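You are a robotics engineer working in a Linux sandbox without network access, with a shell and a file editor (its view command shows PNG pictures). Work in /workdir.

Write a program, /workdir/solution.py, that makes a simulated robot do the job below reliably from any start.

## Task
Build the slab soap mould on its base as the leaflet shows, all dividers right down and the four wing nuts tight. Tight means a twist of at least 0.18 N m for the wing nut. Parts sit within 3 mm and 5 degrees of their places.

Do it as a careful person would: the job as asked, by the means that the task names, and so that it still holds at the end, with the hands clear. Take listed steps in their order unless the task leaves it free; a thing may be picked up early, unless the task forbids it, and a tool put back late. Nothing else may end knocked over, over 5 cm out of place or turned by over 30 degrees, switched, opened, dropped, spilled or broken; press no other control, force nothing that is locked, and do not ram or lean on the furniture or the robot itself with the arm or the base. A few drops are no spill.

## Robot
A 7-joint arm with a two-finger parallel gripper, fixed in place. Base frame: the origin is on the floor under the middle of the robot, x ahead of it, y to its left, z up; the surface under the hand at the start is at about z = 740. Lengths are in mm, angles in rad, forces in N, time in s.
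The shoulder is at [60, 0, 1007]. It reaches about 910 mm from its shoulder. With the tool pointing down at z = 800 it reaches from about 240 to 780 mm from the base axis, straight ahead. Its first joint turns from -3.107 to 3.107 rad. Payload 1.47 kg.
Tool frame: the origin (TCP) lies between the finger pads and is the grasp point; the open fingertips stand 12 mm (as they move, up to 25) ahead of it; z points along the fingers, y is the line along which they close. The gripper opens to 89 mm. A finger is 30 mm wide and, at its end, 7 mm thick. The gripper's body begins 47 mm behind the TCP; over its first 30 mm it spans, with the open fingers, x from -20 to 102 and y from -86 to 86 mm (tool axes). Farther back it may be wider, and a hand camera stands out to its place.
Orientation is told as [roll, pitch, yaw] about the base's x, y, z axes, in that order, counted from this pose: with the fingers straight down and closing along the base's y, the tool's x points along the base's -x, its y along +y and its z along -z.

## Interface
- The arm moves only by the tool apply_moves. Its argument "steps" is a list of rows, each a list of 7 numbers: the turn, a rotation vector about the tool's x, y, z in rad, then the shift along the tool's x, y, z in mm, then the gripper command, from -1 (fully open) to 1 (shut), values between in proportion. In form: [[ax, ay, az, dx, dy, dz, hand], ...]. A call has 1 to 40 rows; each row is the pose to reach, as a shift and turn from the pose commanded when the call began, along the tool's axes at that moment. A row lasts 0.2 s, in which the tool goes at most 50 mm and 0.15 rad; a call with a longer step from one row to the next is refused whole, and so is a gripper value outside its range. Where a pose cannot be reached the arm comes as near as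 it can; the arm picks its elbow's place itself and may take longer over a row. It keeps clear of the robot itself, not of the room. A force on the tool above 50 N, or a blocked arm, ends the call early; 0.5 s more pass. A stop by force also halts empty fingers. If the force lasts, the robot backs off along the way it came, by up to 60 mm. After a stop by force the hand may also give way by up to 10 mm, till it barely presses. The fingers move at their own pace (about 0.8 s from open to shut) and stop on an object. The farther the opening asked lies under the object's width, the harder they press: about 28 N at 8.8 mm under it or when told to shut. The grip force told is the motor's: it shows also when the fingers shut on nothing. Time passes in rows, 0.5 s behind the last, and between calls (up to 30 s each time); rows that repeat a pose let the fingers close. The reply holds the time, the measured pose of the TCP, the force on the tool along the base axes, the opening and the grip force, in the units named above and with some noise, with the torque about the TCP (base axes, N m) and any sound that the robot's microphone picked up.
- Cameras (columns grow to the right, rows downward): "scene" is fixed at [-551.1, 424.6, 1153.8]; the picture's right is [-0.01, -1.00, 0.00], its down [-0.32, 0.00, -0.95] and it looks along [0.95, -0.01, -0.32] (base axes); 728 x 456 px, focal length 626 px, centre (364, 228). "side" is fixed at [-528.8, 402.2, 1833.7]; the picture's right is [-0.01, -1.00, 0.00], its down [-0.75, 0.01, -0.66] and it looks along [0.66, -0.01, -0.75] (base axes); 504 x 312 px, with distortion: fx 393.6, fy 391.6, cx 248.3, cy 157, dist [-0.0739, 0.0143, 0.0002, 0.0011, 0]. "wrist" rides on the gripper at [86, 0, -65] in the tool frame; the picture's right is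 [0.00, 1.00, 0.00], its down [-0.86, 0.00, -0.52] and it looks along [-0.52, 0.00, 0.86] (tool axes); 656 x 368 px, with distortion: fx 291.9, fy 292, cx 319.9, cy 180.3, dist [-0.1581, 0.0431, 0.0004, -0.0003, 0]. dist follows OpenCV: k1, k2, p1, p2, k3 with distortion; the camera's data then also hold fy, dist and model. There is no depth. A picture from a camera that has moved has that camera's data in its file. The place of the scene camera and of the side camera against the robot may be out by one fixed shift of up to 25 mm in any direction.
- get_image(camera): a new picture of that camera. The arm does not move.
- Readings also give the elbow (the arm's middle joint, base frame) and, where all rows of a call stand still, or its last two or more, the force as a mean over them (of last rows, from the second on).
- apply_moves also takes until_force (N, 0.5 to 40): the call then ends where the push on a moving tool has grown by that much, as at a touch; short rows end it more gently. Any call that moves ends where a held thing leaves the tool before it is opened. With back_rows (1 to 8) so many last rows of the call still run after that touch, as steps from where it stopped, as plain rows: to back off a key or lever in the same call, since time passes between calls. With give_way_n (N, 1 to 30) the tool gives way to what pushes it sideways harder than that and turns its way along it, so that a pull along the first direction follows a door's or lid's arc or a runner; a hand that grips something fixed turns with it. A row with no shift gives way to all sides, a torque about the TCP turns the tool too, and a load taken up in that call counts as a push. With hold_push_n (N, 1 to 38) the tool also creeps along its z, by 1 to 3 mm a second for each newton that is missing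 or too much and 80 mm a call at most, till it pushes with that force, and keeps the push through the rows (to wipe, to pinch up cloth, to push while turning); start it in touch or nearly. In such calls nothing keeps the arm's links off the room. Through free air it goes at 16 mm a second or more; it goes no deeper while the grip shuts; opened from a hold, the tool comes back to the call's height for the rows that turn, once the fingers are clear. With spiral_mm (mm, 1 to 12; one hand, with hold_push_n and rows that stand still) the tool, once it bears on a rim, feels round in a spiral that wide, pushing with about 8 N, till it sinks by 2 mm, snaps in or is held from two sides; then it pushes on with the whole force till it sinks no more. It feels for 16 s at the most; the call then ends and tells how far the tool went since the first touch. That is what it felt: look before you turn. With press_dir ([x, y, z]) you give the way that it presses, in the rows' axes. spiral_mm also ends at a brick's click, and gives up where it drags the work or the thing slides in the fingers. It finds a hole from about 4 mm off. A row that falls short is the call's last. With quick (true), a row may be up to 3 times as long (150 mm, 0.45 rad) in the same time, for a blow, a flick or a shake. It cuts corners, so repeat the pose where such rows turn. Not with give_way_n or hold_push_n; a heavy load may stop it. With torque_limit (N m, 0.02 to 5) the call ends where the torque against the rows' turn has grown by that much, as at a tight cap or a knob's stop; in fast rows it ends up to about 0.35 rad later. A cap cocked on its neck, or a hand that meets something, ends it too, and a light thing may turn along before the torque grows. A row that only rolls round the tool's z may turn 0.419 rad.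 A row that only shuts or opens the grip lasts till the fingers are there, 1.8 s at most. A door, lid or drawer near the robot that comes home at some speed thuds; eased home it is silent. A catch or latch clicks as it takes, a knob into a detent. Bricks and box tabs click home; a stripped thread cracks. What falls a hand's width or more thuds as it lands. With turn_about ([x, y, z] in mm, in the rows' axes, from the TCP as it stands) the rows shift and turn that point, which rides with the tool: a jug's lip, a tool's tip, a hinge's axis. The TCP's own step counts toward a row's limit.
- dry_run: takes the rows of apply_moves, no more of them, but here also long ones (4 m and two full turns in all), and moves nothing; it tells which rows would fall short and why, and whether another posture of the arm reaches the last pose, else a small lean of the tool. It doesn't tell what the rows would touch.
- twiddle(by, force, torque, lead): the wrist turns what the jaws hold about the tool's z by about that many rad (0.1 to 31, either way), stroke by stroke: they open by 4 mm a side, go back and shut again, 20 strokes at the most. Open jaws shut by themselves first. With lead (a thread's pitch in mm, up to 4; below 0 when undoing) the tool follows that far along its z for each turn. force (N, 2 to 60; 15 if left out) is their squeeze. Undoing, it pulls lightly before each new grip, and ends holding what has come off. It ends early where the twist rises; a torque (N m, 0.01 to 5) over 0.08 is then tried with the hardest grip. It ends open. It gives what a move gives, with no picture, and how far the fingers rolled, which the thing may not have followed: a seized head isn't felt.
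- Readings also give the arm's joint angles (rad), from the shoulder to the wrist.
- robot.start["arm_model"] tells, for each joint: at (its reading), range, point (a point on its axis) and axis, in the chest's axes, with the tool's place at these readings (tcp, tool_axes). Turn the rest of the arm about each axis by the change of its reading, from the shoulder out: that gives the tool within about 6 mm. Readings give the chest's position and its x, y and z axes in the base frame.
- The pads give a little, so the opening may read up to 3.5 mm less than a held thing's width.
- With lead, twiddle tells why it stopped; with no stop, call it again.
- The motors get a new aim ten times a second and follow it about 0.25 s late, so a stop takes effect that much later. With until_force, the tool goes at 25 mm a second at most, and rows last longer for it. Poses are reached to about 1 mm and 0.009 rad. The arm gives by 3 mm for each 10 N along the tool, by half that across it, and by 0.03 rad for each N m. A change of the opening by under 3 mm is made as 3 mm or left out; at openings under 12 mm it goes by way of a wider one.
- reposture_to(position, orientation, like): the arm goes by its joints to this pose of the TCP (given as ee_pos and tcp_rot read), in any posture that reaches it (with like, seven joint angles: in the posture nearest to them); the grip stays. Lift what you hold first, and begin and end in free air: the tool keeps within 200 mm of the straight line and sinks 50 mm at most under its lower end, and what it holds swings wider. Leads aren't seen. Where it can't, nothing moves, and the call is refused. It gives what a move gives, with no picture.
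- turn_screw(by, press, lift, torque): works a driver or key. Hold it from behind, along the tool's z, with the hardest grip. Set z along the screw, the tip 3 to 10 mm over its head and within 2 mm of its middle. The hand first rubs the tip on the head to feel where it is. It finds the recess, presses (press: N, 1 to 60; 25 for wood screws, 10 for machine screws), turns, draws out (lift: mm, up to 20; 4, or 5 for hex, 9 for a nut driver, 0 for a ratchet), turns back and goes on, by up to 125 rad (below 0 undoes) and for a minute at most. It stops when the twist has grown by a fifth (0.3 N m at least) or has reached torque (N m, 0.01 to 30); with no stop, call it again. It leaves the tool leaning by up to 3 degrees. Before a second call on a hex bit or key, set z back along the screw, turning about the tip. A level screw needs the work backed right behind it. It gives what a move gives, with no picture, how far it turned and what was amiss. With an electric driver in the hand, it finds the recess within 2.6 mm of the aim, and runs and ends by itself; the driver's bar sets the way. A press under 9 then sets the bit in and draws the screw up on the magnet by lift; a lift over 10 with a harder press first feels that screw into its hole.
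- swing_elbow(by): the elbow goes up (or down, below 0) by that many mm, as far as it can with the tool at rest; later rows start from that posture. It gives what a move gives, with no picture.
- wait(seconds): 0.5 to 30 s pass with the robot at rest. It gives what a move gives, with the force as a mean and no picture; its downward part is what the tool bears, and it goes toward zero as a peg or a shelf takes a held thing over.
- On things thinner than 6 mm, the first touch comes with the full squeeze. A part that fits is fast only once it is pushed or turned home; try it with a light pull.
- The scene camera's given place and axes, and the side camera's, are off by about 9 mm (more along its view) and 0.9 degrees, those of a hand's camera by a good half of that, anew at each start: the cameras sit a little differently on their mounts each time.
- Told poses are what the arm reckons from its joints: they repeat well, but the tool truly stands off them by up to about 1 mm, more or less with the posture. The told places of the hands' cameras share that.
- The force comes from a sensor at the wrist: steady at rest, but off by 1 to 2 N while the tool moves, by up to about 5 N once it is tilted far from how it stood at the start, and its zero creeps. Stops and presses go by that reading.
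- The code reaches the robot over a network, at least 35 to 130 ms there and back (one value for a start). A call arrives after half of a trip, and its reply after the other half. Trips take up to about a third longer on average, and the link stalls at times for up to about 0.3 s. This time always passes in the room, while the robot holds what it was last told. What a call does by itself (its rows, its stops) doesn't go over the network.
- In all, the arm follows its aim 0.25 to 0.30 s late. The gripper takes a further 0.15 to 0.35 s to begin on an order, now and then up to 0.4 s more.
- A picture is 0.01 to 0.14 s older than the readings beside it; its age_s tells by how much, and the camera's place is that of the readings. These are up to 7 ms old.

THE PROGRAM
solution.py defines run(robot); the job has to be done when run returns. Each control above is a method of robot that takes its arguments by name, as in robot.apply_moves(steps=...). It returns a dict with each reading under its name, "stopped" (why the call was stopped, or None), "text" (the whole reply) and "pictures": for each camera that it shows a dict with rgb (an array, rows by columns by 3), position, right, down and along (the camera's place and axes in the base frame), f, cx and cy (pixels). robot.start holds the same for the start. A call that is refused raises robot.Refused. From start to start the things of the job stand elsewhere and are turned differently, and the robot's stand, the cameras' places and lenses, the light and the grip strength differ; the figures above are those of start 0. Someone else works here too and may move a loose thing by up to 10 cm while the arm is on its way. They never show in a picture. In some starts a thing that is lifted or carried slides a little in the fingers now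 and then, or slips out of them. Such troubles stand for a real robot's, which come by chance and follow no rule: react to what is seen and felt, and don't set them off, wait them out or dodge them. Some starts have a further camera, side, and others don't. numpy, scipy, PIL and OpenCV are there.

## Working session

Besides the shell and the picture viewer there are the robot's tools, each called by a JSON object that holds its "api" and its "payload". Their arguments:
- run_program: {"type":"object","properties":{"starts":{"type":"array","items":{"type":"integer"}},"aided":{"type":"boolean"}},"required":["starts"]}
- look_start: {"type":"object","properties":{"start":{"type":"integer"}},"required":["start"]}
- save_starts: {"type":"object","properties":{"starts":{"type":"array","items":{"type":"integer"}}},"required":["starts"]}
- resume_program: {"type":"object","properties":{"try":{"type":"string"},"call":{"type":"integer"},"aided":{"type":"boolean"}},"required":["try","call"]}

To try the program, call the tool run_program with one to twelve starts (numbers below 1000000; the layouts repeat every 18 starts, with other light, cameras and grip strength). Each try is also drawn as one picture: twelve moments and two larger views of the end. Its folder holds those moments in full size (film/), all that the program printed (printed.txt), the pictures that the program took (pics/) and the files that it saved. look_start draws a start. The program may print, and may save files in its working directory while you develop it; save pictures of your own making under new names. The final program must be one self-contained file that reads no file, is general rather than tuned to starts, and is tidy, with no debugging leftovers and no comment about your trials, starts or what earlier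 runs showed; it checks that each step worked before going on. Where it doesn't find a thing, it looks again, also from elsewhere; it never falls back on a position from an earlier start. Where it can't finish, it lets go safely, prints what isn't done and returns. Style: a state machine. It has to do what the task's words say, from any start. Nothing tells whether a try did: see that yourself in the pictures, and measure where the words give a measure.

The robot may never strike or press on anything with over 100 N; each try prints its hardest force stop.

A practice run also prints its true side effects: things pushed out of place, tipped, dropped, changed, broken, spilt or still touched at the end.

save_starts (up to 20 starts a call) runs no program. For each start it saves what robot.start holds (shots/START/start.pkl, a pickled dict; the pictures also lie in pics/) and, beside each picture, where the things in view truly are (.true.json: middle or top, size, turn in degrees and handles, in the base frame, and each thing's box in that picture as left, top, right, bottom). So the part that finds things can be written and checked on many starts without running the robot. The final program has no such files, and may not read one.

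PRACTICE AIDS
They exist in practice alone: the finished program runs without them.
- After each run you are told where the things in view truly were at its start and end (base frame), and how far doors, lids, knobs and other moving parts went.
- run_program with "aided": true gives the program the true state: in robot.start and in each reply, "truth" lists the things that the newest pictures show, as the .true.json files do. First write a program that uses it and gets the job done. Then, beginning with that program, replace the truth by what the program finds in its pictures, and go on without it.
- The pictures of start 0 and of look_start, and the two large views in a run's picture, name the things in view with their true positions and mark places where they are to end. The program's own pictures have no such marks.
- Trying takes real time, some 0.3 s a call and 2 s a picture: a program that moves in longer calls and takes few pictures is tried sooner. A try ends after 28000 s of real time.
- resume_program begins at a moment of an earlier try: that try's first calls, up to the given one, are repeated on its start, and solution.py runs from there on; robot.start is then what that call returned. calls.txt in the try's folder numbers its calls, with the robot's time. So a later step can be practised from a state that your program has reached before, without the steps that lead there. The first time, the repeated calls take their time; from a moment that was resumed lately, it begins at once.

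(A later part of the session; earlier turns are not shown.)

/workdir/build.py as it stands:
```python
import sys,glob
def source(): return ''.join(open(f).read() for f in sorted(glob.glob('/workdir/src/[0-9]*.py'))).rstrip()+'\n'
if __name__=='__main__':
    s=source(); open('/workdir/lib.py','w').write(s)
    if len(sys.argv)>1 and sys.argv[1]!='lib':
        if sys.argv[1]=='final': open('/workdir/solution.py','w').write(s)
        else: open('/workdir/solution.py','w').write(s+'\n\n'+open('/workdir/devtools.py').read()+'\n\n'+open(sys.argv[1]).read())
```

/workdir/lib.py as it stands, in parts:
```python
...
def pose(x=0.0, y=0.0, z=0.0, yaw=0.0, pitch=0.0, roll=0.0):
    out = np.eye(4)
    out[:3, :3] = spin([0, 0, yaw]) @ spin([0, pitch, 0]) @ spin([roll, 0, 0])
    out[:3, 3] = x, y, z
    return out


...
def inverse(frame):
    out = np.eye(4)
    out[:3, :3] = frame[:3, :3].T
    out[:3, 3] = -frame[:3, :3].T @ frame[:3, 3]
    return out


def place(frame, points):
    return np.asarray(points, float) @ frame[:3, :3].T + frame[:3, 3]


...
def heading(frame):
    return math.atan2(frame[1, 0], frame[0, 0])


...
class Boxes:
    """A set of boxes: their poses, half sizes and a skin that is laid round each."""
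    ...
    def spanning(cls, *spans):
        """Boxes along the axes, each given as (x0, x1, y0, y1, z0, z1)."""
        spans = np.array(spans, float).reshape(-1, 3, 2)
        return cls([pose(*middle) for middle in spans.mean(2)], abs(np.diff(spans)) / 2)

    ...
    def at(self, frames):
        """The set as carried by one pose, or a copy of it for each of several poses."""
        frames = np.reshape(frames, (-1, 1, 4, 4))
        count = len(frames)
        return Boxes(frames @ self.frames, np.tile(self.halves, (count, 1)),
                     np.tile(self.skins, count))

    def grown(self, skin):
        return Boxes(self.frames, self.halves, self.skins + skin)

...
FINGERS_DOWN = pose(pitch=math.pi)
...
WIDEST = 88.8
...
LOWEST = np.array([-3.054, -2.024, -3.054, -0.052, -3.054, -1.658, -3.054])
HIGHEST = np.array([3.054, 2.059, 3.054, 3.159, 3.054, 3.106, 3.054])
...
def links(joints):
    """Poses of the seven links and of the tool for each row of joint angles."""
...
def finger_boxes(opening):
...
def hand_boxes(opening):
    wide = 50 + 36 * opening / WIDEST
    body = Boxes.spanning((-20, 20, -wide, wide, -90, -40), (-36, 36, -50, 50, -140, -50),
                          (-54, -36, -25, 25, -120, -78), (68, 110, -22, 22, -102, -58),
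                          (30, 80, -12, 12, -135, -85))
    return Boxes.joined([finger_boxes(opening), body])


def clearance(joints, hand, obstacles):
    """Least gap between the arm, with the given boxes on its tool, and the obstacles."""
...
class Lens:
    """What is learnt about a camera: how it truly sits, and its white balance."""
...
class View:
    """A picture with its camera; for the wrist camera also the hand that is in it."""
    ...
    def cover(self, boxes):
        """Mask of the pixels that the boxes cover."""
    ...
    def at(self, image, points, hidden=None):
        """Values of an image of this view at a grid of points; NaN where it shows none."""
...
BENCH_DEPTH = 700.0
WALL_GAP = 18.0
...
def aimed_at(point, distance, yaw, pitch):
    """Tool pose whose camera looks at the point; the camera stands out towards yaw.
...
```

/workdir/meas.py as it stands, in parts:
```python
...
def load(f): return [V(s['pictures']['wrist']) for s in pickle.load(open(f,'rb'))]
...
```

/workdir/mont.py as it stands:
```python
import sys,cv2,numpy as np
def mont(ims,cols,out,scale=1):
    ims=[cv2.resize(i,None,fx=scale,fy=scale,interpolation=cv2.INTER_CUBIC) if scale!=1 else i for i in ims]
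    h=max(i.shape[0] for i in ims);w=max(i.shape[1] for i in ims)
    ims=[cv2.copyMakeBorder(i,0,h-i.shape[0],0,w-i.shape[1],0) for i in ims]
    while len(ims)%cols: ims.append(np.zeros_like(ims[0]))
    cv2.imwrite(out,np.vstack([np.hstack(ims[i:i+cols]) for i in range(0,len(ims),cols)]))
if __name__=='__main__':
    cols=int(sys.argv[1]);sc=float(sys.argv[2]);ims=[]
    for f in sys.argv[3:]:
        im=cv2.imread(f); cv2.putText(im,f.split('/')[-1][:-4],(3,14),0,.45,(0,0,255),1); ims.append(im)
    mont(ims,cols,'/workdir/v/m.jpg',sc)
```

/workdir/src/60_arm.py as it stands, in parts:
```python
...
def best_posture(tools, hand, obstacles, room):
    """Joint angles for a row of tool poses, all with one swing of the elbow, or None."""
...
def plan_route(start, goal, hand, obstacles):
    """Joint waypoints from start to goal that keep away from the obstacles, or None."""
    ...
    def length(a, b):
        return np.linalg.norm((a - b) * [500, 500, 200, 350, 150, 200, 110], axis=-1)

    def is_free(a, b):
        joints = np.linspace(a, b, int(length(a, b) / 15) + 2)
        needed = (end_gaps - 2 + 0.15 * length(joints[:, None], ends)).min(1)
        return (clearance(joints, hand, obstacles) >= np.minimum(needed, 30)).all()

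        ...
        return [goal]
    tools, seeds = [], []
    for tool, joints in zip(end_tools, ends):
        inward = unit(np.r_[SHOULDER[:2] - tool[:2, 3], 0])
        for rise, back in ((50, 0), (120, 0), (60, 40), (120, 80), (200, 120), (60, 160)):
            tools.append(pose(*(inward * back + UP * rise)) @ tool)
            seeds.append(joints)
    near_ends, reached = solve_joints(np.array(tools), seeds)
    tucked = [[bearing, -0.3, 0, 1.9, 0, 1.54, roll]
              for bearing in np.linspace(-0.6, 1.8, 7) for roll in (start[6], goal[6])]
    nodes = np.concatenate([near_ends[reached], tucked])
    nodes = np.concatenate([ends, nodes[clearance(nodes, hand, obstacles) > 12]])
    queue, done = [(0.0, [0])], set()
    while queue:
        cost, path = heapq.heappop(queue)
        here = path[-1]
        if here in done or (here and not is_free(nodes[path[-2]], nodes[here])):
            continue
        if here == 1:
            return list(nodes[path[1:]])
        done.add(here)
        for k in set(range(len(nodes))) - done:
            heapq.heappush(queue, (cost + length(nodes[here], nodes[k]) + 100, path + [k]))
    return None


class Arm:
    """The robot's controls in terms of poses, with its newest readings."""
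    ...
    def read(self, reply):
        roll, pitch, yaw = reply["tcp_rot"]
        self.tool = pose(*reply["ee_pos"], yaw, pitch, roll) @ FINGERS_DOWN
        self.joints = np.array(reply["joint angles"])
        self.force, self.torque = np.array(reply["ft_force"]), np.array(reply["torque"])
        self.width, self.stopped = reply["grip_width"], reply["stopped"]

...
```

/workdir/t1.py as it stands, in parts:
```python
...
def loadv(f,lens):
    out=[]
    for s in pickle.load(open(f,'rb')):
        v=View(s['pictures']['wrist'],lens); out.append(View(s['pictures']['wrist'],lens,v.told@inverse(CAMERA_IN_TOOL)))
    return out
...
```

{"api": "run_program", "payload": {"starts": [0,2,3,4,5,7,8,12,13,15,16], "aided": true}}

```text
start 0: the program ran to its end; ended at 48 s after 39 calls; force stops 0; side effects: none; picture: runs/010_start0/film.png
truly, at the start (base frame, mm): mould base middle [361.0, 449.0, 791.0], turned -33.0 degrees; side board middle [170.0, 551.0, 765.0], turned -136.0 degrees; end board middle [138.0, 655.0, 765.0], turned -137.0 degrees; clamp bar middle [183.0, 356.0, 747.0], turned -139.0 degrees; side board middle [129.0, 591.0, 765.0], turned -137.0 degrees; end board middle [110.0, 711.0, 765.0], turned -123.0 degrees; clamp bar middle [366.0, 175.0, 747.0], turned 46.0 degrees; long divider middle [609.0, 194.0, 779.0], turned 42.0 degrees; long divider middle [631.0, 170.0, 779.0], turned 42.0 degrees; cross divider middle [523.0, 289.0, 779.0], turned 42.0 degrees; cross divider middle [545.0, 265.0, 779.0], turned 42.0 degrees; cross divider middle [566.0, 241.0, 779.0], turned 42.0 degrees; cross divider middle [588.0, 217.0, 779.0], turned 42.0 degrees; wing nut middle [378.0, 73.0, 748.0], turned 5.0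 degrees; wing nut middle [472.0, 20.0, 748.0], turned -73.0 degrees; wing nut middle [500.0, 82.0, 750.0], turned 37.0 degrees
truly, at the end (base frame, mm): mould base middle [361.0, 449.0, 791.0], turned -33.0 degrees; side board middle [170.0, 551.0, 765.0], turned -136.0 degrees; end board middle [138.0, 655.0, 765.0], turned -137.0 degrees; clamp bar middle [183.0, 356.0, 747.0], turned -139.0 degrees; side board middle [129.0, 591.0, 765.0], turned -137.0 degrees; end board middle [110.0, 711.0, 765.0], turned -123.0 degrees; clamp bar middle [366.0, 175.0, 747.0], turned 46.0 degrees; long divider middle [609.0, 194.0, 779.0], turned 42.0 degrees; long divider middle [631.0, 170.0, 779.0], turned 42.0 degrees; cross divider middle [523.0, 289.0, 779.0], turned 42.0 degrees; cross divider middle [545.0, 265.0, 779.0], turned 42.0 degrees; cross divider middle [566.0, 241.0, 779.0], turned 42.0 degrees; cross divider middle [588.0, 217.0, 779.0], turned 42.0 degrees; wing nut middle [378.0, 73.0, 748.0], turned 5.0 degrees; wing nut middle [472.0, 20.0, 748.0], turned -73.0 degrees; wing nut middle [500.0, 82.0, 750.0], turned 37.0 degrees
start gap [54.86]
then [80.] [ 1.67 -0.66 -1.02  2.   -0.55  1.53 -2.36]
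real 20.546355485916138

start 2: the program ran to its end; ended at 47 s after 41 calls; force stops 0; side effects: none; picture: runs/010_start2/film.png
truly, at the start (base frame, mm): mould base middle [389.0, 355.0, 791.0], turned -44.0 degrees; side board middle [324.0, 566.0, 765.0], turned -137.0 degrees; end board middle [161.0, 576.0, 765.0], turned -137.0 degrees; clamp bar middle [193.0, 303.0, 747.0], turned 55.0 degrees; side board middle [222.0, 541.0, 765.0], turned -133.0 degrees; end board middle [103.0, 594.0, 765.0], turned -135.0 degrees; clamp bar middle [385.0, 134.0, 747.0], turned 41.0 degrees; long divider middle [650.0, 129.0, 779.0], turned 38.0 degrees; long divider middle [669.0, 104.0, 779.0], turned 38.0 degrees; cross divider middle [571.0, 230.0, 779.0], turned 38.0 degrees; cross divider middle [590.0, 205.0, 779.0], turned 38.0 degrees; cross divider middle [610.0, 180.0, 779.0], turned 38.0 degrees; cross divider middle [630.0, 155.0, 779.0], turned 38.0 degrees; wing nut middle [462.0, 7.0, 750.0], turned 41.0 degrees; wing nut middle [511.0, -39.0, 748.0], turned -129.0 degrees; wing nut middle [515.0, 68.0, 750.0], turned 40.0 degrees
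truly, at the end (base frame, mm): mould base middle [389.0, 355.0, 791.0], turned -44.0 degrees; side board middle [324.0, 566.0, 765.0], turned -137.0 degrees; end board middle [161.0, 576.0, 765.0], turned -137.0 degrees; clamp bar middle [193.0, 303.0, 747.0], turned 55.0 degrees; side board middle [222.0, 541.0, 765.0], turned -133.0 degrees; end board middle [103.0, 594.0, 765.0], turned -135.0 degrees; clamp bar middle [385.0, 134.0, 747.0], turned 41.0 degrees; long divider middle [650.0, 129.0, 779.0], turned 38.0 degrees; long divider middle [669.0, 104.0, 779.0], turned 38.0 degrees; cross divider middle [571.0, 230.0, 779.0], turned 38.0 degrees; cross divider middle [590.0, 205.0, 779.0], turned 38.0 degrees; cross divider middle [610.0, 180.0, 779.0], turned 38.0 degrees; cross divider middle [630.0, 155.0, 779.0], turned 38.0 degrees; wing nut middle [462.0, 7.0, 750.0], turned 41.0 degrees; wing nut middle [511.0, -39.0, 748.0], turned -129.0 degrees; wing nut middle [515.0, 68.0, 750.0], turned 40.0 degrees
start gap [80.]
then [80.] [ 1.34 -0.25  0.02  2.    0.01  1.39 -1.78]
qerr [ 0.62 -0.01  0.32  1.88  0.57  1.25 -1.61] [ 0.94 -0.01  0.    1.88  0.57  1.24 -1.61]
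qerr [ 0.69  0.03  0.39  1.88  0.74  1.14 -1.58] [ 1.07  0.03  0.    1.88  0.75  1.15 -1.59]
real 21.295109272003174

start 3: the program ran to its end; ended at 48 s after 41 calls; force stops 0; side effects: none; picture: runs/010_start3/film.png
truly, at the start (base frame, mm): mould base middle [394.0, 413.0, 791.0], turned -36.0 degrees; side board middle [229.0, 560.0, 765.0], turned -135.0 degrees; end board middle [179.0, 635.0, 765.0], turned -131.0 degrees; clamp bar middle [158.0, 317.0, 747.0], turned 51.0 degrees; side board middle [146.0, 544.0, 765.0], turned -134.0 degrees; end board middle [47.0, 620.0, 765.0], turned -129.0 degrees; clamp bar middle [363.0, 119.0, 747.0], turned 46.0 degrees; long divider middle [666.0, 199.0, 779.0], turned 34.0 degrees; long divider middle [684.0, 173.0, 779.0], turned 34.0 degrees; cross divider middle [594.0, 305.0, 779.0], turned 34.0 degrees; cross divider middle [612.0, 279.0, 779.0], turned 34.0 degrees; cross divider middle [630.0, 252.0, 779.0], turned 34.0 degrees; cross divider middle [648.0, 226.0, 779.0], turned 34.0 degrees; wing nut middle [514.0, 103.0, 750.0], turned 44.0 degrees; wing nut middle [530.0, -19.0, 748.0], turned 45.0 degrees; wing nut middle [461.0, 146.0, 750.0], turned 52.0 degrees
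truly, at the end (base frame, mm): mould base middle [394.0, 413.0, 791.0], turned -36.0 degrees; side board middle [229.0, 560.0, 765.0], turned -135.0 degrees; end board middle [179.0, 635.0, 765.0], turned -131.0 degrees; clamp bar middle [158.0, 317.0, 747.0], turned 51.0 degrees; side board middle [146.0, 544.0, 765.0], turned -134.0 degrees; end board middle [47.0, 620.0, 765.0], turned -129.0 degrees; clamp bar middle [363.0, 119.0, 747.0], turned 46.0 degrees; long divider middle [666.0, 199.0, 779.0], turned 34.0 degrees; long divider middle [684.0, 173.0, 779.0], turned 34.0 degrees; cross divider middle [594.0, 305.0, 779.0], turned 34.0 degrees; cross divider middle [612.0, 279.0, 779.0], turned 34.0 degrees; cross divider middle [630.0, 252.0, 779.0], turned 34.0 degrees; cross divider middle [648.0, 226.0, 779.0], turned 34.0 degrees; wing nut middle [514.0, 103.0, 750.0], turned 44.0 degrees; wing nut middle [530.0, -19.0, 748.0], turned 45.0 degrees; wing nut middle [461.0, 146.0, 750.0], turned 52.0 degrees
start gap [80.]
then [80.] [ 1.44 -0.39  0.02  2.16  0.01  1.37 -1.69]
qerr [ 0.7  -0.02  0.35  1.83 -0.43  1.47  1.92] [ 1.06 -0.02  0.    1.82 -0.43  1.48  1.92]
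real 21.968276739120483

start 4: the program ran to its end; ended at 2 s after 1 calls; force stops 0; side effects: none; picture: runs/010_start4/film.png
truly, at the start (base frame, mm): mould base middle [413.0, 459.0, 791.0], turned -45.0 degrees; side board middle [281.0, 594.0, 765.0], turned -135.0 degrees; end board middle [142.0, 628.0, 765.0], turned -136.0 degrees; clamp bar middle [284.0, 366.0, 747.0], turned 42.0 degrees; side board middle [231.0, 629.0, 765.0], turned -131.0 degrees; end board middle [175.0, 731.0, 765.0], turned -127.0 degrees; clamp bar middle [449.0, 202.0, 747.0], turned 45.0 degrees; long divider middle [723.0, 296.0, 779.0], turned 53.0 degrees; long divider middle [749.0, 276.0, 779.0], turned 53.0 degrees; cross divider middle [621.0, 373.0, 779.0], turned 53.0 degrees; cross divider middle [647.0, 354.0, 779.0], turned 53.0 degrees; cross divider middle [672.0, 334.0, 779.0], turned 53.0 degrees; cross divider middle [698.0, 315.0, 779.0], turned 53.0 degrees; wing nut middle [603.0, 171.0, 750.0], turned 60.0 degrees; wing nut middle [598.0, 38.0, 750.0], turned 48.0 degrees; wing nut middle [613.0, 100.0, 750.0], turned 47.0 degrees
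truly, at the end (base frame, mm): mould base middle [413.0, 459.0, 791.0], turned -45.0 degrees; side board middle [281.0, 594.0, 765.0], turned -135.0 degrees; end board middle [142.0, 628.0, 765.0], turned -136.0 degrees; clamp bar middle [284.0, 366.0, 747.0], turned 42.0 degrees; side board middle [231.0, 629.0, 765.0], turned -131.0 degrees; end board middle [175.0, 731.0, 765.0], turned -127.0 degrees; clamp bar middle [449.0, 202.0, 747.0], turned 45.0 degrees; long divider middle [723.0, 296.0, 779.0], turned 53.0 degrees; long divider middle [749.0, 276.0, 779.0], turned 53.0 degrees; cross divider middle [621.0, 373.0, 779.0], turned 53.0 degrees; cross divider middle [647.0, 354.0, 779.0], turned 53.0 degrees; cross divider middle [672.0, 334.0, 779.0], turned 53.0 degrees; cross divider middle [698.0, 315.0, 779.0], turned 53.0 degrees; wing nut middle [603.0, 171.0, 750.0], turned 60.0 degrees; wing nut middle [598.0, 38.0, 750.0], turned 48.0 degrees; wing nut middle [613.0, 100.0, 750.0], turned 47.0 degrees
start gap [-12.27]
then [80.] [ 1.88  1.34 -2.37  2.19  0.85  2.02  2.56]
FAIL no clear way for the arm
FAIL no clear way for the arm
FAIL no clear way for the arm
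FAIL no clear way for the arm
FAIL no clear way for the arm
FAIL no clear way for the arm
FAIL no clear way for the arm
FAIL no clear way for the arm
FAIL no clear way for the arm
FAIL no clear way for the arm
real 2.25045108795166

start 5: the program ran to its end; ended at 43 s after 39 calls; force stops 0; side effects: none; picture: runs/010_start5/film.png
truly, at the start (base frame, mm): mould base middle [483.0, 57.0, 791.0], turned -83.0 degrees; side board middle [498.0, 278.0, 765.0], turned -179.0 degrees; end board middle [410.0, 388.0, 765.0], turned -179.0 degrees; clamp bar middle [290.0, 137.0, 747.0], turned -2.0 degrees; side board middle [440.0, 327.0, 765.0], turned -177.0 degrees; end board middle [385.0, 446.0, 765.0], turned 171.0 degrees; clamp bar middle [306.0, -113.0, 747.0], turned 172.0 degrees; long divider middle [536.0, -288.0, 779.0], turned 4.0 degrees; long divider middle [538.0, -320.0, 779.0], turned 4.0 degrees; cross divider middle [528.0, -161.0, 779.0], turned 4.0 degrees; cross divider middle [530.0, -192.0, 779.0], turned 4.0 degrees; cross divider middle [532.0, -224.0, 779.0], turned 4.0 degrees; cross divider middle [534.0, -256.0, 779.0], turned 4.0 degrees; wing nut middle [403.0, -218.0, 750.0], turned 2.0 degrees; wing nut middle [324.0, -370.0, 748.0], turned 9.0 degrees; wing nut middle [360.0, -273.0, 750.0], turned 22.0 degrees
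truly, at the end (base frame, mm): mould base middle [483.0, 57.0, 791.0], turned -83.0 degrees; side board middle [498.0, 278.0, 765.0], turned -179.0 degrees; end board middle [410.0, 388.0, 765.0], turned -179.0 degrees; clamp bar middle [290.0, 137.0, 747.0], turned -2.0 degrees; side board middle [440.0, 327.0, 765.0], turned -177.0 degrees; end board middle [385.0, 446.0, 765.0], turned 171.0 degrees; clamp bar middle [306.0, -113.0, 747.0], turned 172.0 degrees; long divider middle [536.0, -288.0, 779.0], turned 4.0 degrees; long divider middle [538.0, -320.0, 779.0], turned 4.0 degrees; cross divider middle [528.0, -161.0, 779.0], turned 4.0 degrees; cross divider middle [530.0, -192.0, 779.0], turned 4.0 degrees; cross divider middle [532.0, -224.0, 779.0], turned 4.0 degrees; cross divider middle [534.0, -256.0, 779.0], turned 4.0 degrees; wing nut middle [403.0, -218.0, 750.0], turned 2.0 degrees; wing nut middle [324.0, -370.0, 748.0], turned 9.0 degrees; wing nut middle [360.0, -273.0, 750.0], turned 22.0 degrees
start gap [26.49]
then [32.92] [-1.76 -0.75  1.04  1.99  0.63  1.58  2.29]
real 18.863585710525513

start 7: the program ran to its end; ended at 48 s after 40 calls; force stops 0; side effects: none; picture: runs/010_start7/film.png
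truly, at the start (base frame, mm): mould base middle [361.0, 523.0, 791.0], turned -35.0 degrees; side board middle [177.0, 636.0, 765.0], turned -135.0 degrees; end board middle [60.0, 684.0, 765.0], turned -138.0 degrees; clamp bar middle [187.0, 436.0, 747.0], turned 37.0 degrees; side board middle [83.0, 634.0, 765.0], turned -133.0 degrees; end board middle [27.0, 722.0, 765.0], turned -127.0 degrees; clamp bar middle [353.0, 264.0, 747.0], turned 37.0 degrees; long divider middle [625.0, 263.0, 779.0], turned 47.0 degrees; long divider middle [648.0, 241.0, 779.0], turned 47.0 degrees; cross divider middle [531.0, 351.0, 779.0], turned 47.0 degrees; cross divider middle [555.0, 329.0, 779.0], turned 47.0 degrees; cross divider middle [578.0, 307.0, 779.0], turned 47.0 degrees; cross divider middle [601.0, 285.0, 779.0], turned 47.0 degrees; wing nut middle [426.0, 128.0, 750.0], turned 0.0 degrees; wing nut middle [471.0, 69.0, 748.0], turned -38.0 degrees; wing nut middle [498.0, 188.0, 750.0], turned 66.0 degrees
truly, at the end (base frame, mm): mould base middle [361.0, 523.0, 791.0], turned -35.0 degrees; side board middle [177.0, 636.0, 765.0], turned -135.0 degrees; end board middle [60.0, 684.0, 765.0], turned -138.0 degrees; clamp bar middle [187.0, 436.0, 747.0], turned 37.0 degrees; side board middle [83.0, 634.0, 765.0], turned -133.0 degrees; end board middle [27.0, 722.0, 765.0], turned -127.0 degrees; clamp bar middle [353.0, 264.0, 747.0], turned 37.0 degrees; long divider middle [625.0, 263.0, 779.0], turned 47.0 degrees; long divider middle [648.0, 241.0, 779.0], turned 47.0 degrees; cross divider middle [531.0, 351.0, 779.0], turned 47.0 degrees; cross divider middle [555.0, 329.0, 779.0], turned 47.0 degrees; cross divider middle [578.0, 307.0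, 779.0], turned 47.0 degrees; cross divider middle [601.0, 285.0, 779.0], turned 47.0 degrees; wing nut middle [426.0, 128.0, 750.0], turned 0.0 degrees; wing nut middle [471.0, 69.0, 748.0], turned -38.0 degrees; wing nut middle [498.0, 188.0, 750.0], turned 66.0 degrees
start gap [53.14]
then [76.97] [ 1.43 -0.06  0.01  1.84  0.    1.36 -1.7 ]
real 20.156256675720215

start 8: the program ran to its end; ended at 49 s after 39 calls; force stops 0; side effects: none; picture: runs/010_start8/film.png
truly, at the start (base frame, mm): mould base middle [363.0, 505.0, 791.0], turned -47.0 degrees; side board middle [186.0, 616.0, 765.0], turned 42.0 degrees; end board middle [135.0, 745.0, 765.0], turned -136.0 degrees; clamp bar middle [213.0, 429.0, 747.0], turned 42.0 degrees; side board middle [173.0, 689.0, 765.0], turned -130.0 degrees; end board middle [149.0, 821.0, 765.0], turned -126.0 degrees; clamp bar middle [374.0, 242.0, 747.0], turned 45.0 degrees; long divider middle [614.0, 298.0, 779.0], turned 45.0 degrees; long divider middle [636.0, 276.0, 779.0], turned 45.0 degrees; cross divider middle [523.0, 389.0, 779.0], turned 45.0 degrees; cross divider middle [546.0, 366.0, 779.0], turned 45.0 degrees; cross divider middle [569.0, 344.0, 779.0], turned 45.0 degrees; cross divider middle [591.0, 321.0, 779.0], turned 45.0 degrees; wing nut middle [448.0, 279.0, 748.0], turned 84.0 degrees; wing nut middle [587.0, 181.0, 750.0], turned 42.0 degrees; wing nut middle [517.0, 175.0, 750.0], turned 26.0 degrees
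truly, at the end (base frame, mm): mould base middle [363.0, 505.0, 791.0], turned -47.0 degrees; side board middle [186.0, 616.0, 765.0], turned 42.0 degrees; end board middle [135.0, 745.0, 765.0], turned -136.0 degrees; clamp bar middle [213.0, 429.0, 747.0], turned 42.0 degrees; side board middle [173.0, 689.0, 765.0], turned -130.0 degrees; end board middle [149.0, 821.0, 765.0], turned -126.0 degrees; clamp bar middle [374.0, 242.0, 747.0], turned 45.0 degrees; long divider middle [614.0, 298.0, 779.0], turned 45.0 degrees; long divider middle [636.0, 276.0, 779.0], turned 45.0 degrees; cross divider middle [523.0, 389.0, 779.0], turned 45.0 degrees; cross divider middle [546.0, 366.0, 779.0], turned 45.0 degrees; cross divider middle [569.0, 344.0, 779.0], turned 45.0 degrees; cross divider middle [591.0, 321.0, 779.0], turned 45.0 degrees; wing nut middle [448.0, 279.0, 748.0], turned 84.0 degrees; wing nut middle [587.0, 181.0, 750.0], turned 42.0 degrees; wing nut middle [517.0, 175.0, 750.0], turned 26.0 degrees
start gap [80.]
then [80.] [ 1.45 -0.1   0.02  1.88  0.    1.36 -1.67]
real 20.8478741645813

start 12: the program ran to its end; ended at 47 s after 40 calls; force stops 0; side effects: none; picture: runs/010_start12/film.png
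truly, at the start (base frame, mm): mould base middle [453.0, 471.0, 791.0], turned -41.0 degrees; side board middle [259.0, 584.0, 765.0], turned -138.0 degrees; end board middle [250.0, 717.0, 765.0], turned -130.0 degrees; clamp bar middle [291.0, 385.0, 747.0], turned 54.0 degrees; side board middle [225.0, 617.0, 765.0], turned -135.0 degrees; end board middle [81.0, 645.0, 765.0], turned -140.0 degrees; clamp bar middle [447.0, 205.0, 747.0], turned 57.0 degrees; long divider middle [692.0, 232.0, 779.0], turned 32.0 degrees; long divider middle [709.0, 205.0, 779.0], turned 32.0 degrees; cross divider middle [625.0, 341.0, 779.0], turned 32.0 degrees; cross divider middle [641.0, 314.0, 779.0], turned 32.0 degrees; cross divider middle [658.0, 287.0, 779.0], turned 32.0 degrees; cross divider middle [675.0, 259.0, 779.0], turned 32.0 degrees; wing nut middle [555.0, 67.0, 750.0], turned 27.0 degrees; wing nut middle [586.0, 23.0, 748.0], turned -82.0 degrees; wing nut middle [552.0, 119.0, 750.0], turned 47.0 degrees
truly, at the end (base frame, mm): mould base middle [453.0, 471.0, 791.0], turned -41.0 degrees; side board middle [259.0, 584.0, 765.0], turned -138.0 degrees; end board middle [250.0, 717.0, 765.0], turned -130.0 degrees; clamp bar middle [291.0, 385.0, 747.0], turned 54.0 degrees; side board middle [225.0, 617.0, 765.0], turned -135.0 degrees; end board middle [81.0, 645.0, 765.0], turned -140.0 degrees; clamp bar middle [447.0, 205.0, 747.0], turned 57.0 degrees; long divider middle [692.0, 232.0, 779.0], turned 32.0 degrees; long divider middle [709.0, 205.0, 779.0], turned 32.0 degrees; cross divider middle [625.0, 341.0, 779.0], turned 32.0 degrees; cross divider middle [641.0, 314.0, 779.0], turned 32.0 degrees; cross divider middle [658.0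, 287.0, 779.0], turned 32.0 degrees; cross divider middle [675.0, 259.0, 779.0], turned 32.0 degrees; wing nut middle [555.0, 67.0, 750.0], turned 27.0 degrees; wing nut middle [586.0, 23.0, 748.0], turned -82.0 degrees; wing nut middle [552.0, 119.0, 750.0], turned 47.0 degrees
start gap [80.]
then [80.] [ 0.8  -0.23 -0.15  2.   -0.04  1.37 -2.48]
real 21.493057012557983

start 13: the program ran to its end; ended at 43 s after 36 calls; force stops 0; side effects: none; picture: runs/010_start13/film.png
truly, at the start (base frame, mm): mould base middle [396.0, 560.0, 791.0], turned -48.0 degrees; side board middle [195.0, 642.0, 765.0], turned -134.0 degrees; end board middle [89.0, 705.0, 765.0], turned -136.0 degrees; clamp bar middle [213.0, 466.0, 747.0], turned 47.0 degrees; side board middle [180.0, 733.0, 765.0], turned -134.0 degrees; end board middle [104.0, 818.0, 765.0], turned -131.0 degrees; clamp bar middle [379.0, 267.0, 747.0], turned 49.0 degrees; long divider middle [692.0, 326.0, 779.0], turned 36.0 degrees; long divider middle [711.0, 300.0, 779.0], turned 36.0 degrees; cross divider middle [617.0, 430.0, 779.0], turned 36.0 degrees; cross divider middle [636.0, 404.0, 779.0], turned 36.0 degrees; cross divider middle [655.0, 378.0, 779.0], turned 36.0 degrees; cross divider middle [673.0, 352.0, 779.0], turned 36.0 degrees; wing nut middle [483.0, 290.0, 750.0], turned 6.0 degrees; wing nut middle [580.0, 178.0, 748.0], turned 178.0 degrees; wing nut middle [512.0, 187.0, 750.0], turned 38.0 degrees
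truly, at the end (base frame, mm): mould base middle [396.0, 560.0, 791.0], turned -48.0 degrees; side board middle [195.0, 642.0, 765.0], turned -134.0 degrees; end board middle [89.0, 705.0, 765.0], turned -136.0 degrees; clamp bar middle [213.0, 466.0, 747.0], turned 47.0 degrees; side board middle [180.0, 733.0, 765.0], turned -134.0 degrees; end board middle [104.0, 818.0, 765.0], turned -131.0 degrees; clamp bar middle [379.0, 267.0, 747.0], turned 49.0 degrees; long divider middle [692.0, 326.0, 779.0], turned 36.0 degrees; long divider middle [711.0, 300.0, 779.0], turned 36.0 degrees; cross divider middle [617.0, 430.0, 779.0], turned 36.0 degrees; cross divider middle [636.0, 404.0, 779.0], turned 36.0 degrees; cross divider middle [655.0, 378.0, 779.0], turned 36.0 degrees; cross divider middle [673.0, 352.0, 779.0], turned 36.0 degrees; wing nut middle [483.0, 290.0, 750.0], turned 6.0 degrees; wing nut middle [580.0, 178.0, 748.0], turned 178.0 degrees; wing nut middle [512.0, 187.0, 750.0], turned 38.0 degrees
start gap [38.12]
then [80.] [ 1.26 -0.71 -0.44  2.31 -0.28  1.5  -2.2 ]
skip -900 220 180
real 18.804607391357422

start 15: the program ran to its end; ended at 45 s after 38 calls; force stops 0; side effects: none; picture: runs/010_start15/film.png
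truly, at the start (base frame, mm): mould base middle [405.0, 418.0, 791.0], turned -45.0 degrees; side board middle [215.0, 586.0, 765.0], turned -138.0 degrees; end board middle [98.0, 562.0, 765.0], turned -133.0 degrees; clamp bar middle [232.0, 351.0, 747.0], turned 34.0 degrees; side board middle [105.0, 330.0, 765.0], turned -48.0 degrees; end board middle [54.0, 615.0, 765.0], turned -140.0 degrees; clamp bar middle [384.0, 175.0, 747.0], turned 65.0 degrees; long divider middle [656.0, 188.0, 779.0], turned 59.0 degrees; long divider middle [684.0, 172.0, 779.0], turned 59.0 degrees; cross divider middle [546.0, 254.0, 779.0], turned 59.0 degrees; cross divider middle [574.0, 237.0, 779.0], turned 59.0 degrees; cross divider middle [601.0, 221.0, 779.0], turned 59.0 degrees; cross divider middle [629.0, 205.0, 779.0], turned 59.0 degrees; wing nut middle [451.0, 17.0, 750.0], turned 25.0 degrees; wing nut middle [506.0, -34.0, 750.0], turned 31.0 degrees; wing nut middle [509.0, 48.0, 750.0], turned 63.0 degrees
truly, at the end (base frame, mm): mould base middle [405.0, 418.0, 791.0], turned -45.0 degrees; side board middle [215.0, 586.0, 765.0], turned -138.0 degrees; end board middle [98.0, 562.0, 765.0], turned -133.0 degrees; clamp bar middle [232.0, 351.0, 747.0], turned 34.0 degrees; side board middle [105.0, 330.0, 765.0], turned -48.0 degrees; end board middle [54.0, 615.0, 765.0], turned -140.0 degrees; clamp bar middle [384.0, 175.0, 747.0], turned 65.0 degrees; long divider middle [656.0, 188.0, 779.0], turned 59.0 degrees; long divider middle [684.0, 172.0, 779.0], turned 59.0 degrees; cross divider middle [546.0, 254.0, 779.0], turned 59.0 degrees; cross divider middle [574.0, 237.0, 779.0], turned 59.0 degrees; cross divider middle [601.0, 221.0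, 779.0], turned 59.0 degrees; cross divider middle [629.0, 205.0, 779.0], turned 59.0 degrees; wing nut middle [451.0, 17.0, 750.0], turned 25.0 degrees; wing nut middle [506.0, -34.0, 750.0], turned 31.0 degrees; wing nut middle [509.0, 48.0, 750.0], turned 63.0 degrees
start gap [66.01]
then [80.] [ 1.03 -0.27 -0.    2.06 -0.    1.36 -2.11]
real 21.33945322036743

start 16: the program ran to its end; ended at 45 s after 36 calls; force stops 0; side effects: none; picture: runs/010_start16/film.png
truly, at the start (base frame, mm): mould base middle [391.0, 547.0, 791.0], turned -42.0 degrees; side board middle [175.0, 617.0, 765.0], turned -131.0 degrees; end board middle [70.0, 687.0, 765.0], turned -133.0 degrees; clamp bar middle [224.0, 447.0, 747.0], turned 52.0 degrees; side board middle [167.0, 691.0, 765.0], turned -133.0 degrees; end board middle [62.0, 768.0, 765.0], turned -134.0 degrees; clamp bar middle [363.0, 245.0, 747.0], turned 45.0 degrees; long divider middle [651.0, 320.0, 779.0], turned 49.0 degrees; long divider middle [675.0, 299.0, 779.0], turned 49.0 degrees; cross divider middle [554.0, 403.0, 779.0], turned 49.0 degrees; cross divider middle [578.0, 382.0, 779.0], turned 49.0 degrees; cross divider middle [603.0, 362.0, 779.0], turned 49.0 degrees; cross divider middle [627.0, 341.0, 779.0], turned 49.0 degrees; wing nut middle [458.0, 241.0, 748.0], turned -156.0 degrees; wing nut middle [529.0, 133.0, 750.0], turned 41.0 degrees; wing nut middle [412.0, 294.0, 750.0], turned 87.0 degrees
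truly, at the end (base frame, mm): mould base middle [391.0, 547.0, 791.0], turned -42.0 degrees; side board middle [175.0, 617.0, 765.0], turned -131.0 degrees; end board middle [70.0, 687.0, 765.0], turned -133.0 degrees; clamp bar middle [224.0, 447.0, 747.0], turned 52.0 degrees; side board middle [167.0, 691.0, 765.0], turned -133.0 degrees; end board middle [62.0, 768.0, 765.0], turned -134.0 degrees; clamp bar middle [363.0, 245.0, 747.0], turned 45.0 degrees; long divider middle [651.0, 320.0, 779.0], turned 49.0 degrees; long divider middle [675.0, 299.0, 779.0], turned 49.0 degrees; cross divider middle [554.0, 403.0, 779.0], turned 49.0 degrees; cross divider middle [578.0, 382.0, 779.0], turned 49.0 degrees; cross divider middle [603.0, 362.0, 779.0], turned 49.0 degrees; cross divider middle [627.0, 341.0, 779.0], turned 49.0 degrees; wing nut middle [458.0, 241.0, 748.0], turned -156.0 degrees; wing nut middle [529.0, 133.0, 750.0], turned 41.0 degrees; wing nut middle [412.0, 294.0, 750.0], turned 87.0 degrees
start gap [80.]
then [80.] [ 1.46  0.01  0.    1.69  0.    1.45 -1.68]
skip -900 220 180
real 20.065154314041138
```

```bash
cd /workdir; python3 - <<'E'
s=open('src/60_arm.py').read()
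a=s.index("    tucked = [["); b=s.index("    return None\n\n\nclass Arm")
s=s[:a]+'''    tucked = np.array([[bearing, -0.3, 0, 1.9, 0, 1.54, roll]
                       for bearing in np.linspace(-0.6, 1.8, 7) for roll in (start[6], goal[6])])
    chance = np.random.default_rng(0)
    mixed = start + chance.uniform(0, 1, (60, 7)) * (goal - start)
    mixed[:, :4] = np.clip(mixed[:, :4] + chance.normal(0, 0.3, (60, 4)),
                           LOWEST[:4] + 0.2, HIGHEST[:4] - 0.2)
    for extra in (tucked, np.concatenate([tucked, mixed])):
        nodes = np.concatenate([near_ends[reached], extra])
        nodes = np.concatenate([ends, nodes[clearance(nodes, hand, obstacles) > 12]])
        queue, done = [(0.0, 0.0, [0])], set()
        while queue:
            _, cost, path = heapq.heappop(queue)
            here = path[-1]
            if here in done or (here and not is_free(nodes[path[-2]], nodes[here])):
                continue
            if here == 1:
                return list(nodes[path[1:]])
            done.add(here)
            for k in set(range(len(nodes))) - done:
                so_far = cost + length(nodes[here], nodes[k]) + 100
                heapq.heappush(queue, (so_far + length(nodes[k], goal), so_far, path + [k]))
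'''+s[b:]
open('src/60_arm.py','w').write(s)
E
python3 build.py lib; cat >> t1.py <<'E'
def survey(s,run='01*'):
    import glob
    f=sorted(glob.glob(f'/workdir/runs/{run}_start{s}/views.pkl')+glob.glob(f'/workdir/runs/009_start{s}/views.pkl'))[-1]; lens=Lens(); V=[]
    for d in pickle.load(open(f,'rb')):
        v=View.__new__(View); v.__dict__=d; v.lens=lens; v.hand=finger_boxes(WIDEST).at(v.tool).grown(2.5); V.append(v)
    return V,np.load(f.replace('views.pkl','bench.npy'))
E
python3 - <<'E'
import sys; sys.path.insert(0,'/workdir')
from t1 import *
from mont import mont
b=np.load('runs/010_start4/bench.npy')
obst=Boxes.spanning((WALL_GAP-10,500,-1500,1200,-800,1500),(-2500,500,BENCH_DEPTH,1200,-800,1500),(-2500,0,0,BENCH_DEPTH,-40,150),(-2500,0,250,BENCH_DEPTH,-40,275)).at(b)
hand=hand_boxes(WIDEST); q=best_posture(aimed_at(place(b,[-130,200,0]),420,heading(b),.54),hand,obst,15); t=time.time()
print(plan_route(np.array([1.88,1.34,-2.37,2.19,.85,2.02,2.56]),q[0],hand,obst),time.time()-t)
V,b=survey(12); print(inverse(V[0].tool)@V[0].told)
ims=[]
for v in V[:9]:
    im=v.rgb[...,::-1].copy(); m=v.cover(v.hand); im[m^ndimage.binary_erosion(m)]=(0,0,255); ims.append(im)
mont(ims,3,'v/m.jpg')
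E
```

```text
None 0.45311427116394043
[[  0.     -0.857  -0.516  86.656]
 [  1.      0.001  -0.001  -0.083]
 [  0.001  -0.516   0.857 -65.298]
 [  0.      0.      0.      1.   ]]
```

View /workdir/v/m.jpg

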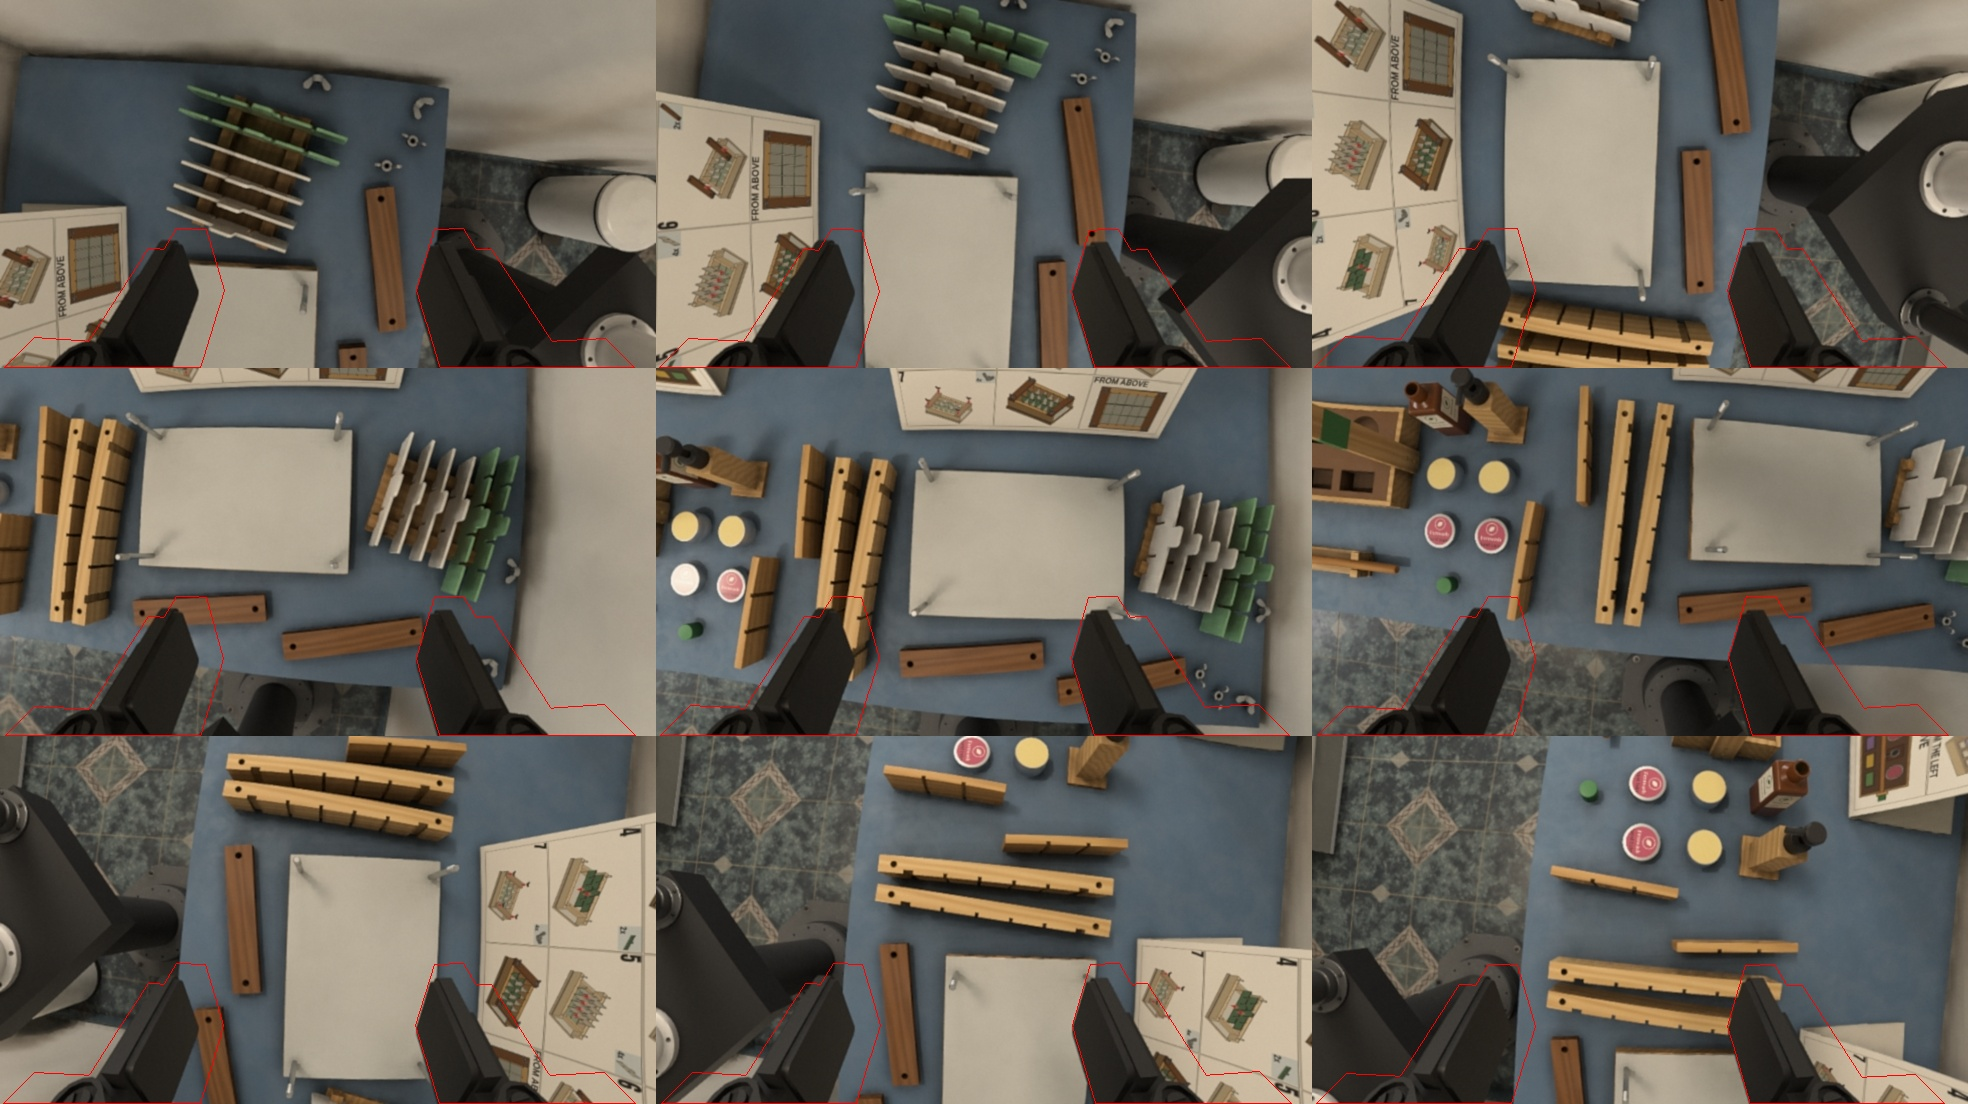

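```bash
cd /workdir; python3 - <<'E'
import sys; sys.path.insert(0,'/workdir')
from t1 import *
b=np.load('runs/010_start4/bench.npy')
obst=Boxes.spanning((WALL_GAP-10,500,-1500,1200,-800,1500),(-2500,500,BENCH_DEPTH,1200,-800,1500),(-2500,0,0,BENCH_DEPTH,-40,150),(-2500,0,250,BENCH_DEPTH,-40,275)).at(b)
hand=hand_boxes(WIDEST); q=best_posture(aimed_at(place(b,[-130,200,0]),420,heading(b),.54),hand,obst,15); t=time.time()
s=np.array([1.88,1.34,-2.37,2.19,.85,2.02,2.56]); print(q)
Q=np.linspace(s,q[0],12); print(clearance(Q,hand,obst)); print((inverse(b)@links(Q)[:,7])[:,:3,3].round())
for S in range(18):
    st=pickle.load(open(f'shots/{S}/start.pkl','rb')); r=st['tcp_rot']; T=pose(*st['ee_pos'],r[2],r[1],r[0])@FINGERS_DOWN; v=View(st['pictures']['wrist'],Lens()); print((inverse(T)@v.told)[:3,3],end=' ')
E
```

```text
[[ 0.696  0.141  0.     1.698 -0.561  1.292  1.628]]
[ 80.     80.     64.366  34.264  22.194   7.264 -25.729 -44.733 -40.402  -2.435 -10.794  27.01 ]
[[-219.  -29.  319.]
 [-180.  -49.  275.]
 [-152.  -69.  237.]
 [-133.  -82.  204.]
 [-120.  -85.  176.]
 [-112.  -74.  153.]
 [-108.  -49.  137.]
 [-109.  -11.  133.]
 [-115.   40.  146.]
 [-125.   97.  180.]
 [-143.  153.  238.]
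 [-169.  200.  320.]]
[ 86.4   0.  -65.4] [ 86.199  -0.084 -65.101] [ 86.      0.059 -65.6  ] [ 86.3   0.1 -65.6] [ 86.165  -0.028 -65.214] [ 86.5    -0.082 -65.5  ] [ 86.5    -0.331 -65.399] [ 86.235  -0.17  -65.187] [ 86.4   0.  -65.6] [ 86.2   0.1 -65.5] [ 86.331   0.2   -65.427] [ 86.5   0.2 -65.4] [ 86.2   0.5 -65.5] [ 86.5   0.4 -65.4] [ 86.2  -0.1 -65.4] [ 86.4   0.1 -65.2] [ 86.3   0.  -65.4] [ 86.269  -0.069 -65.673] 
```

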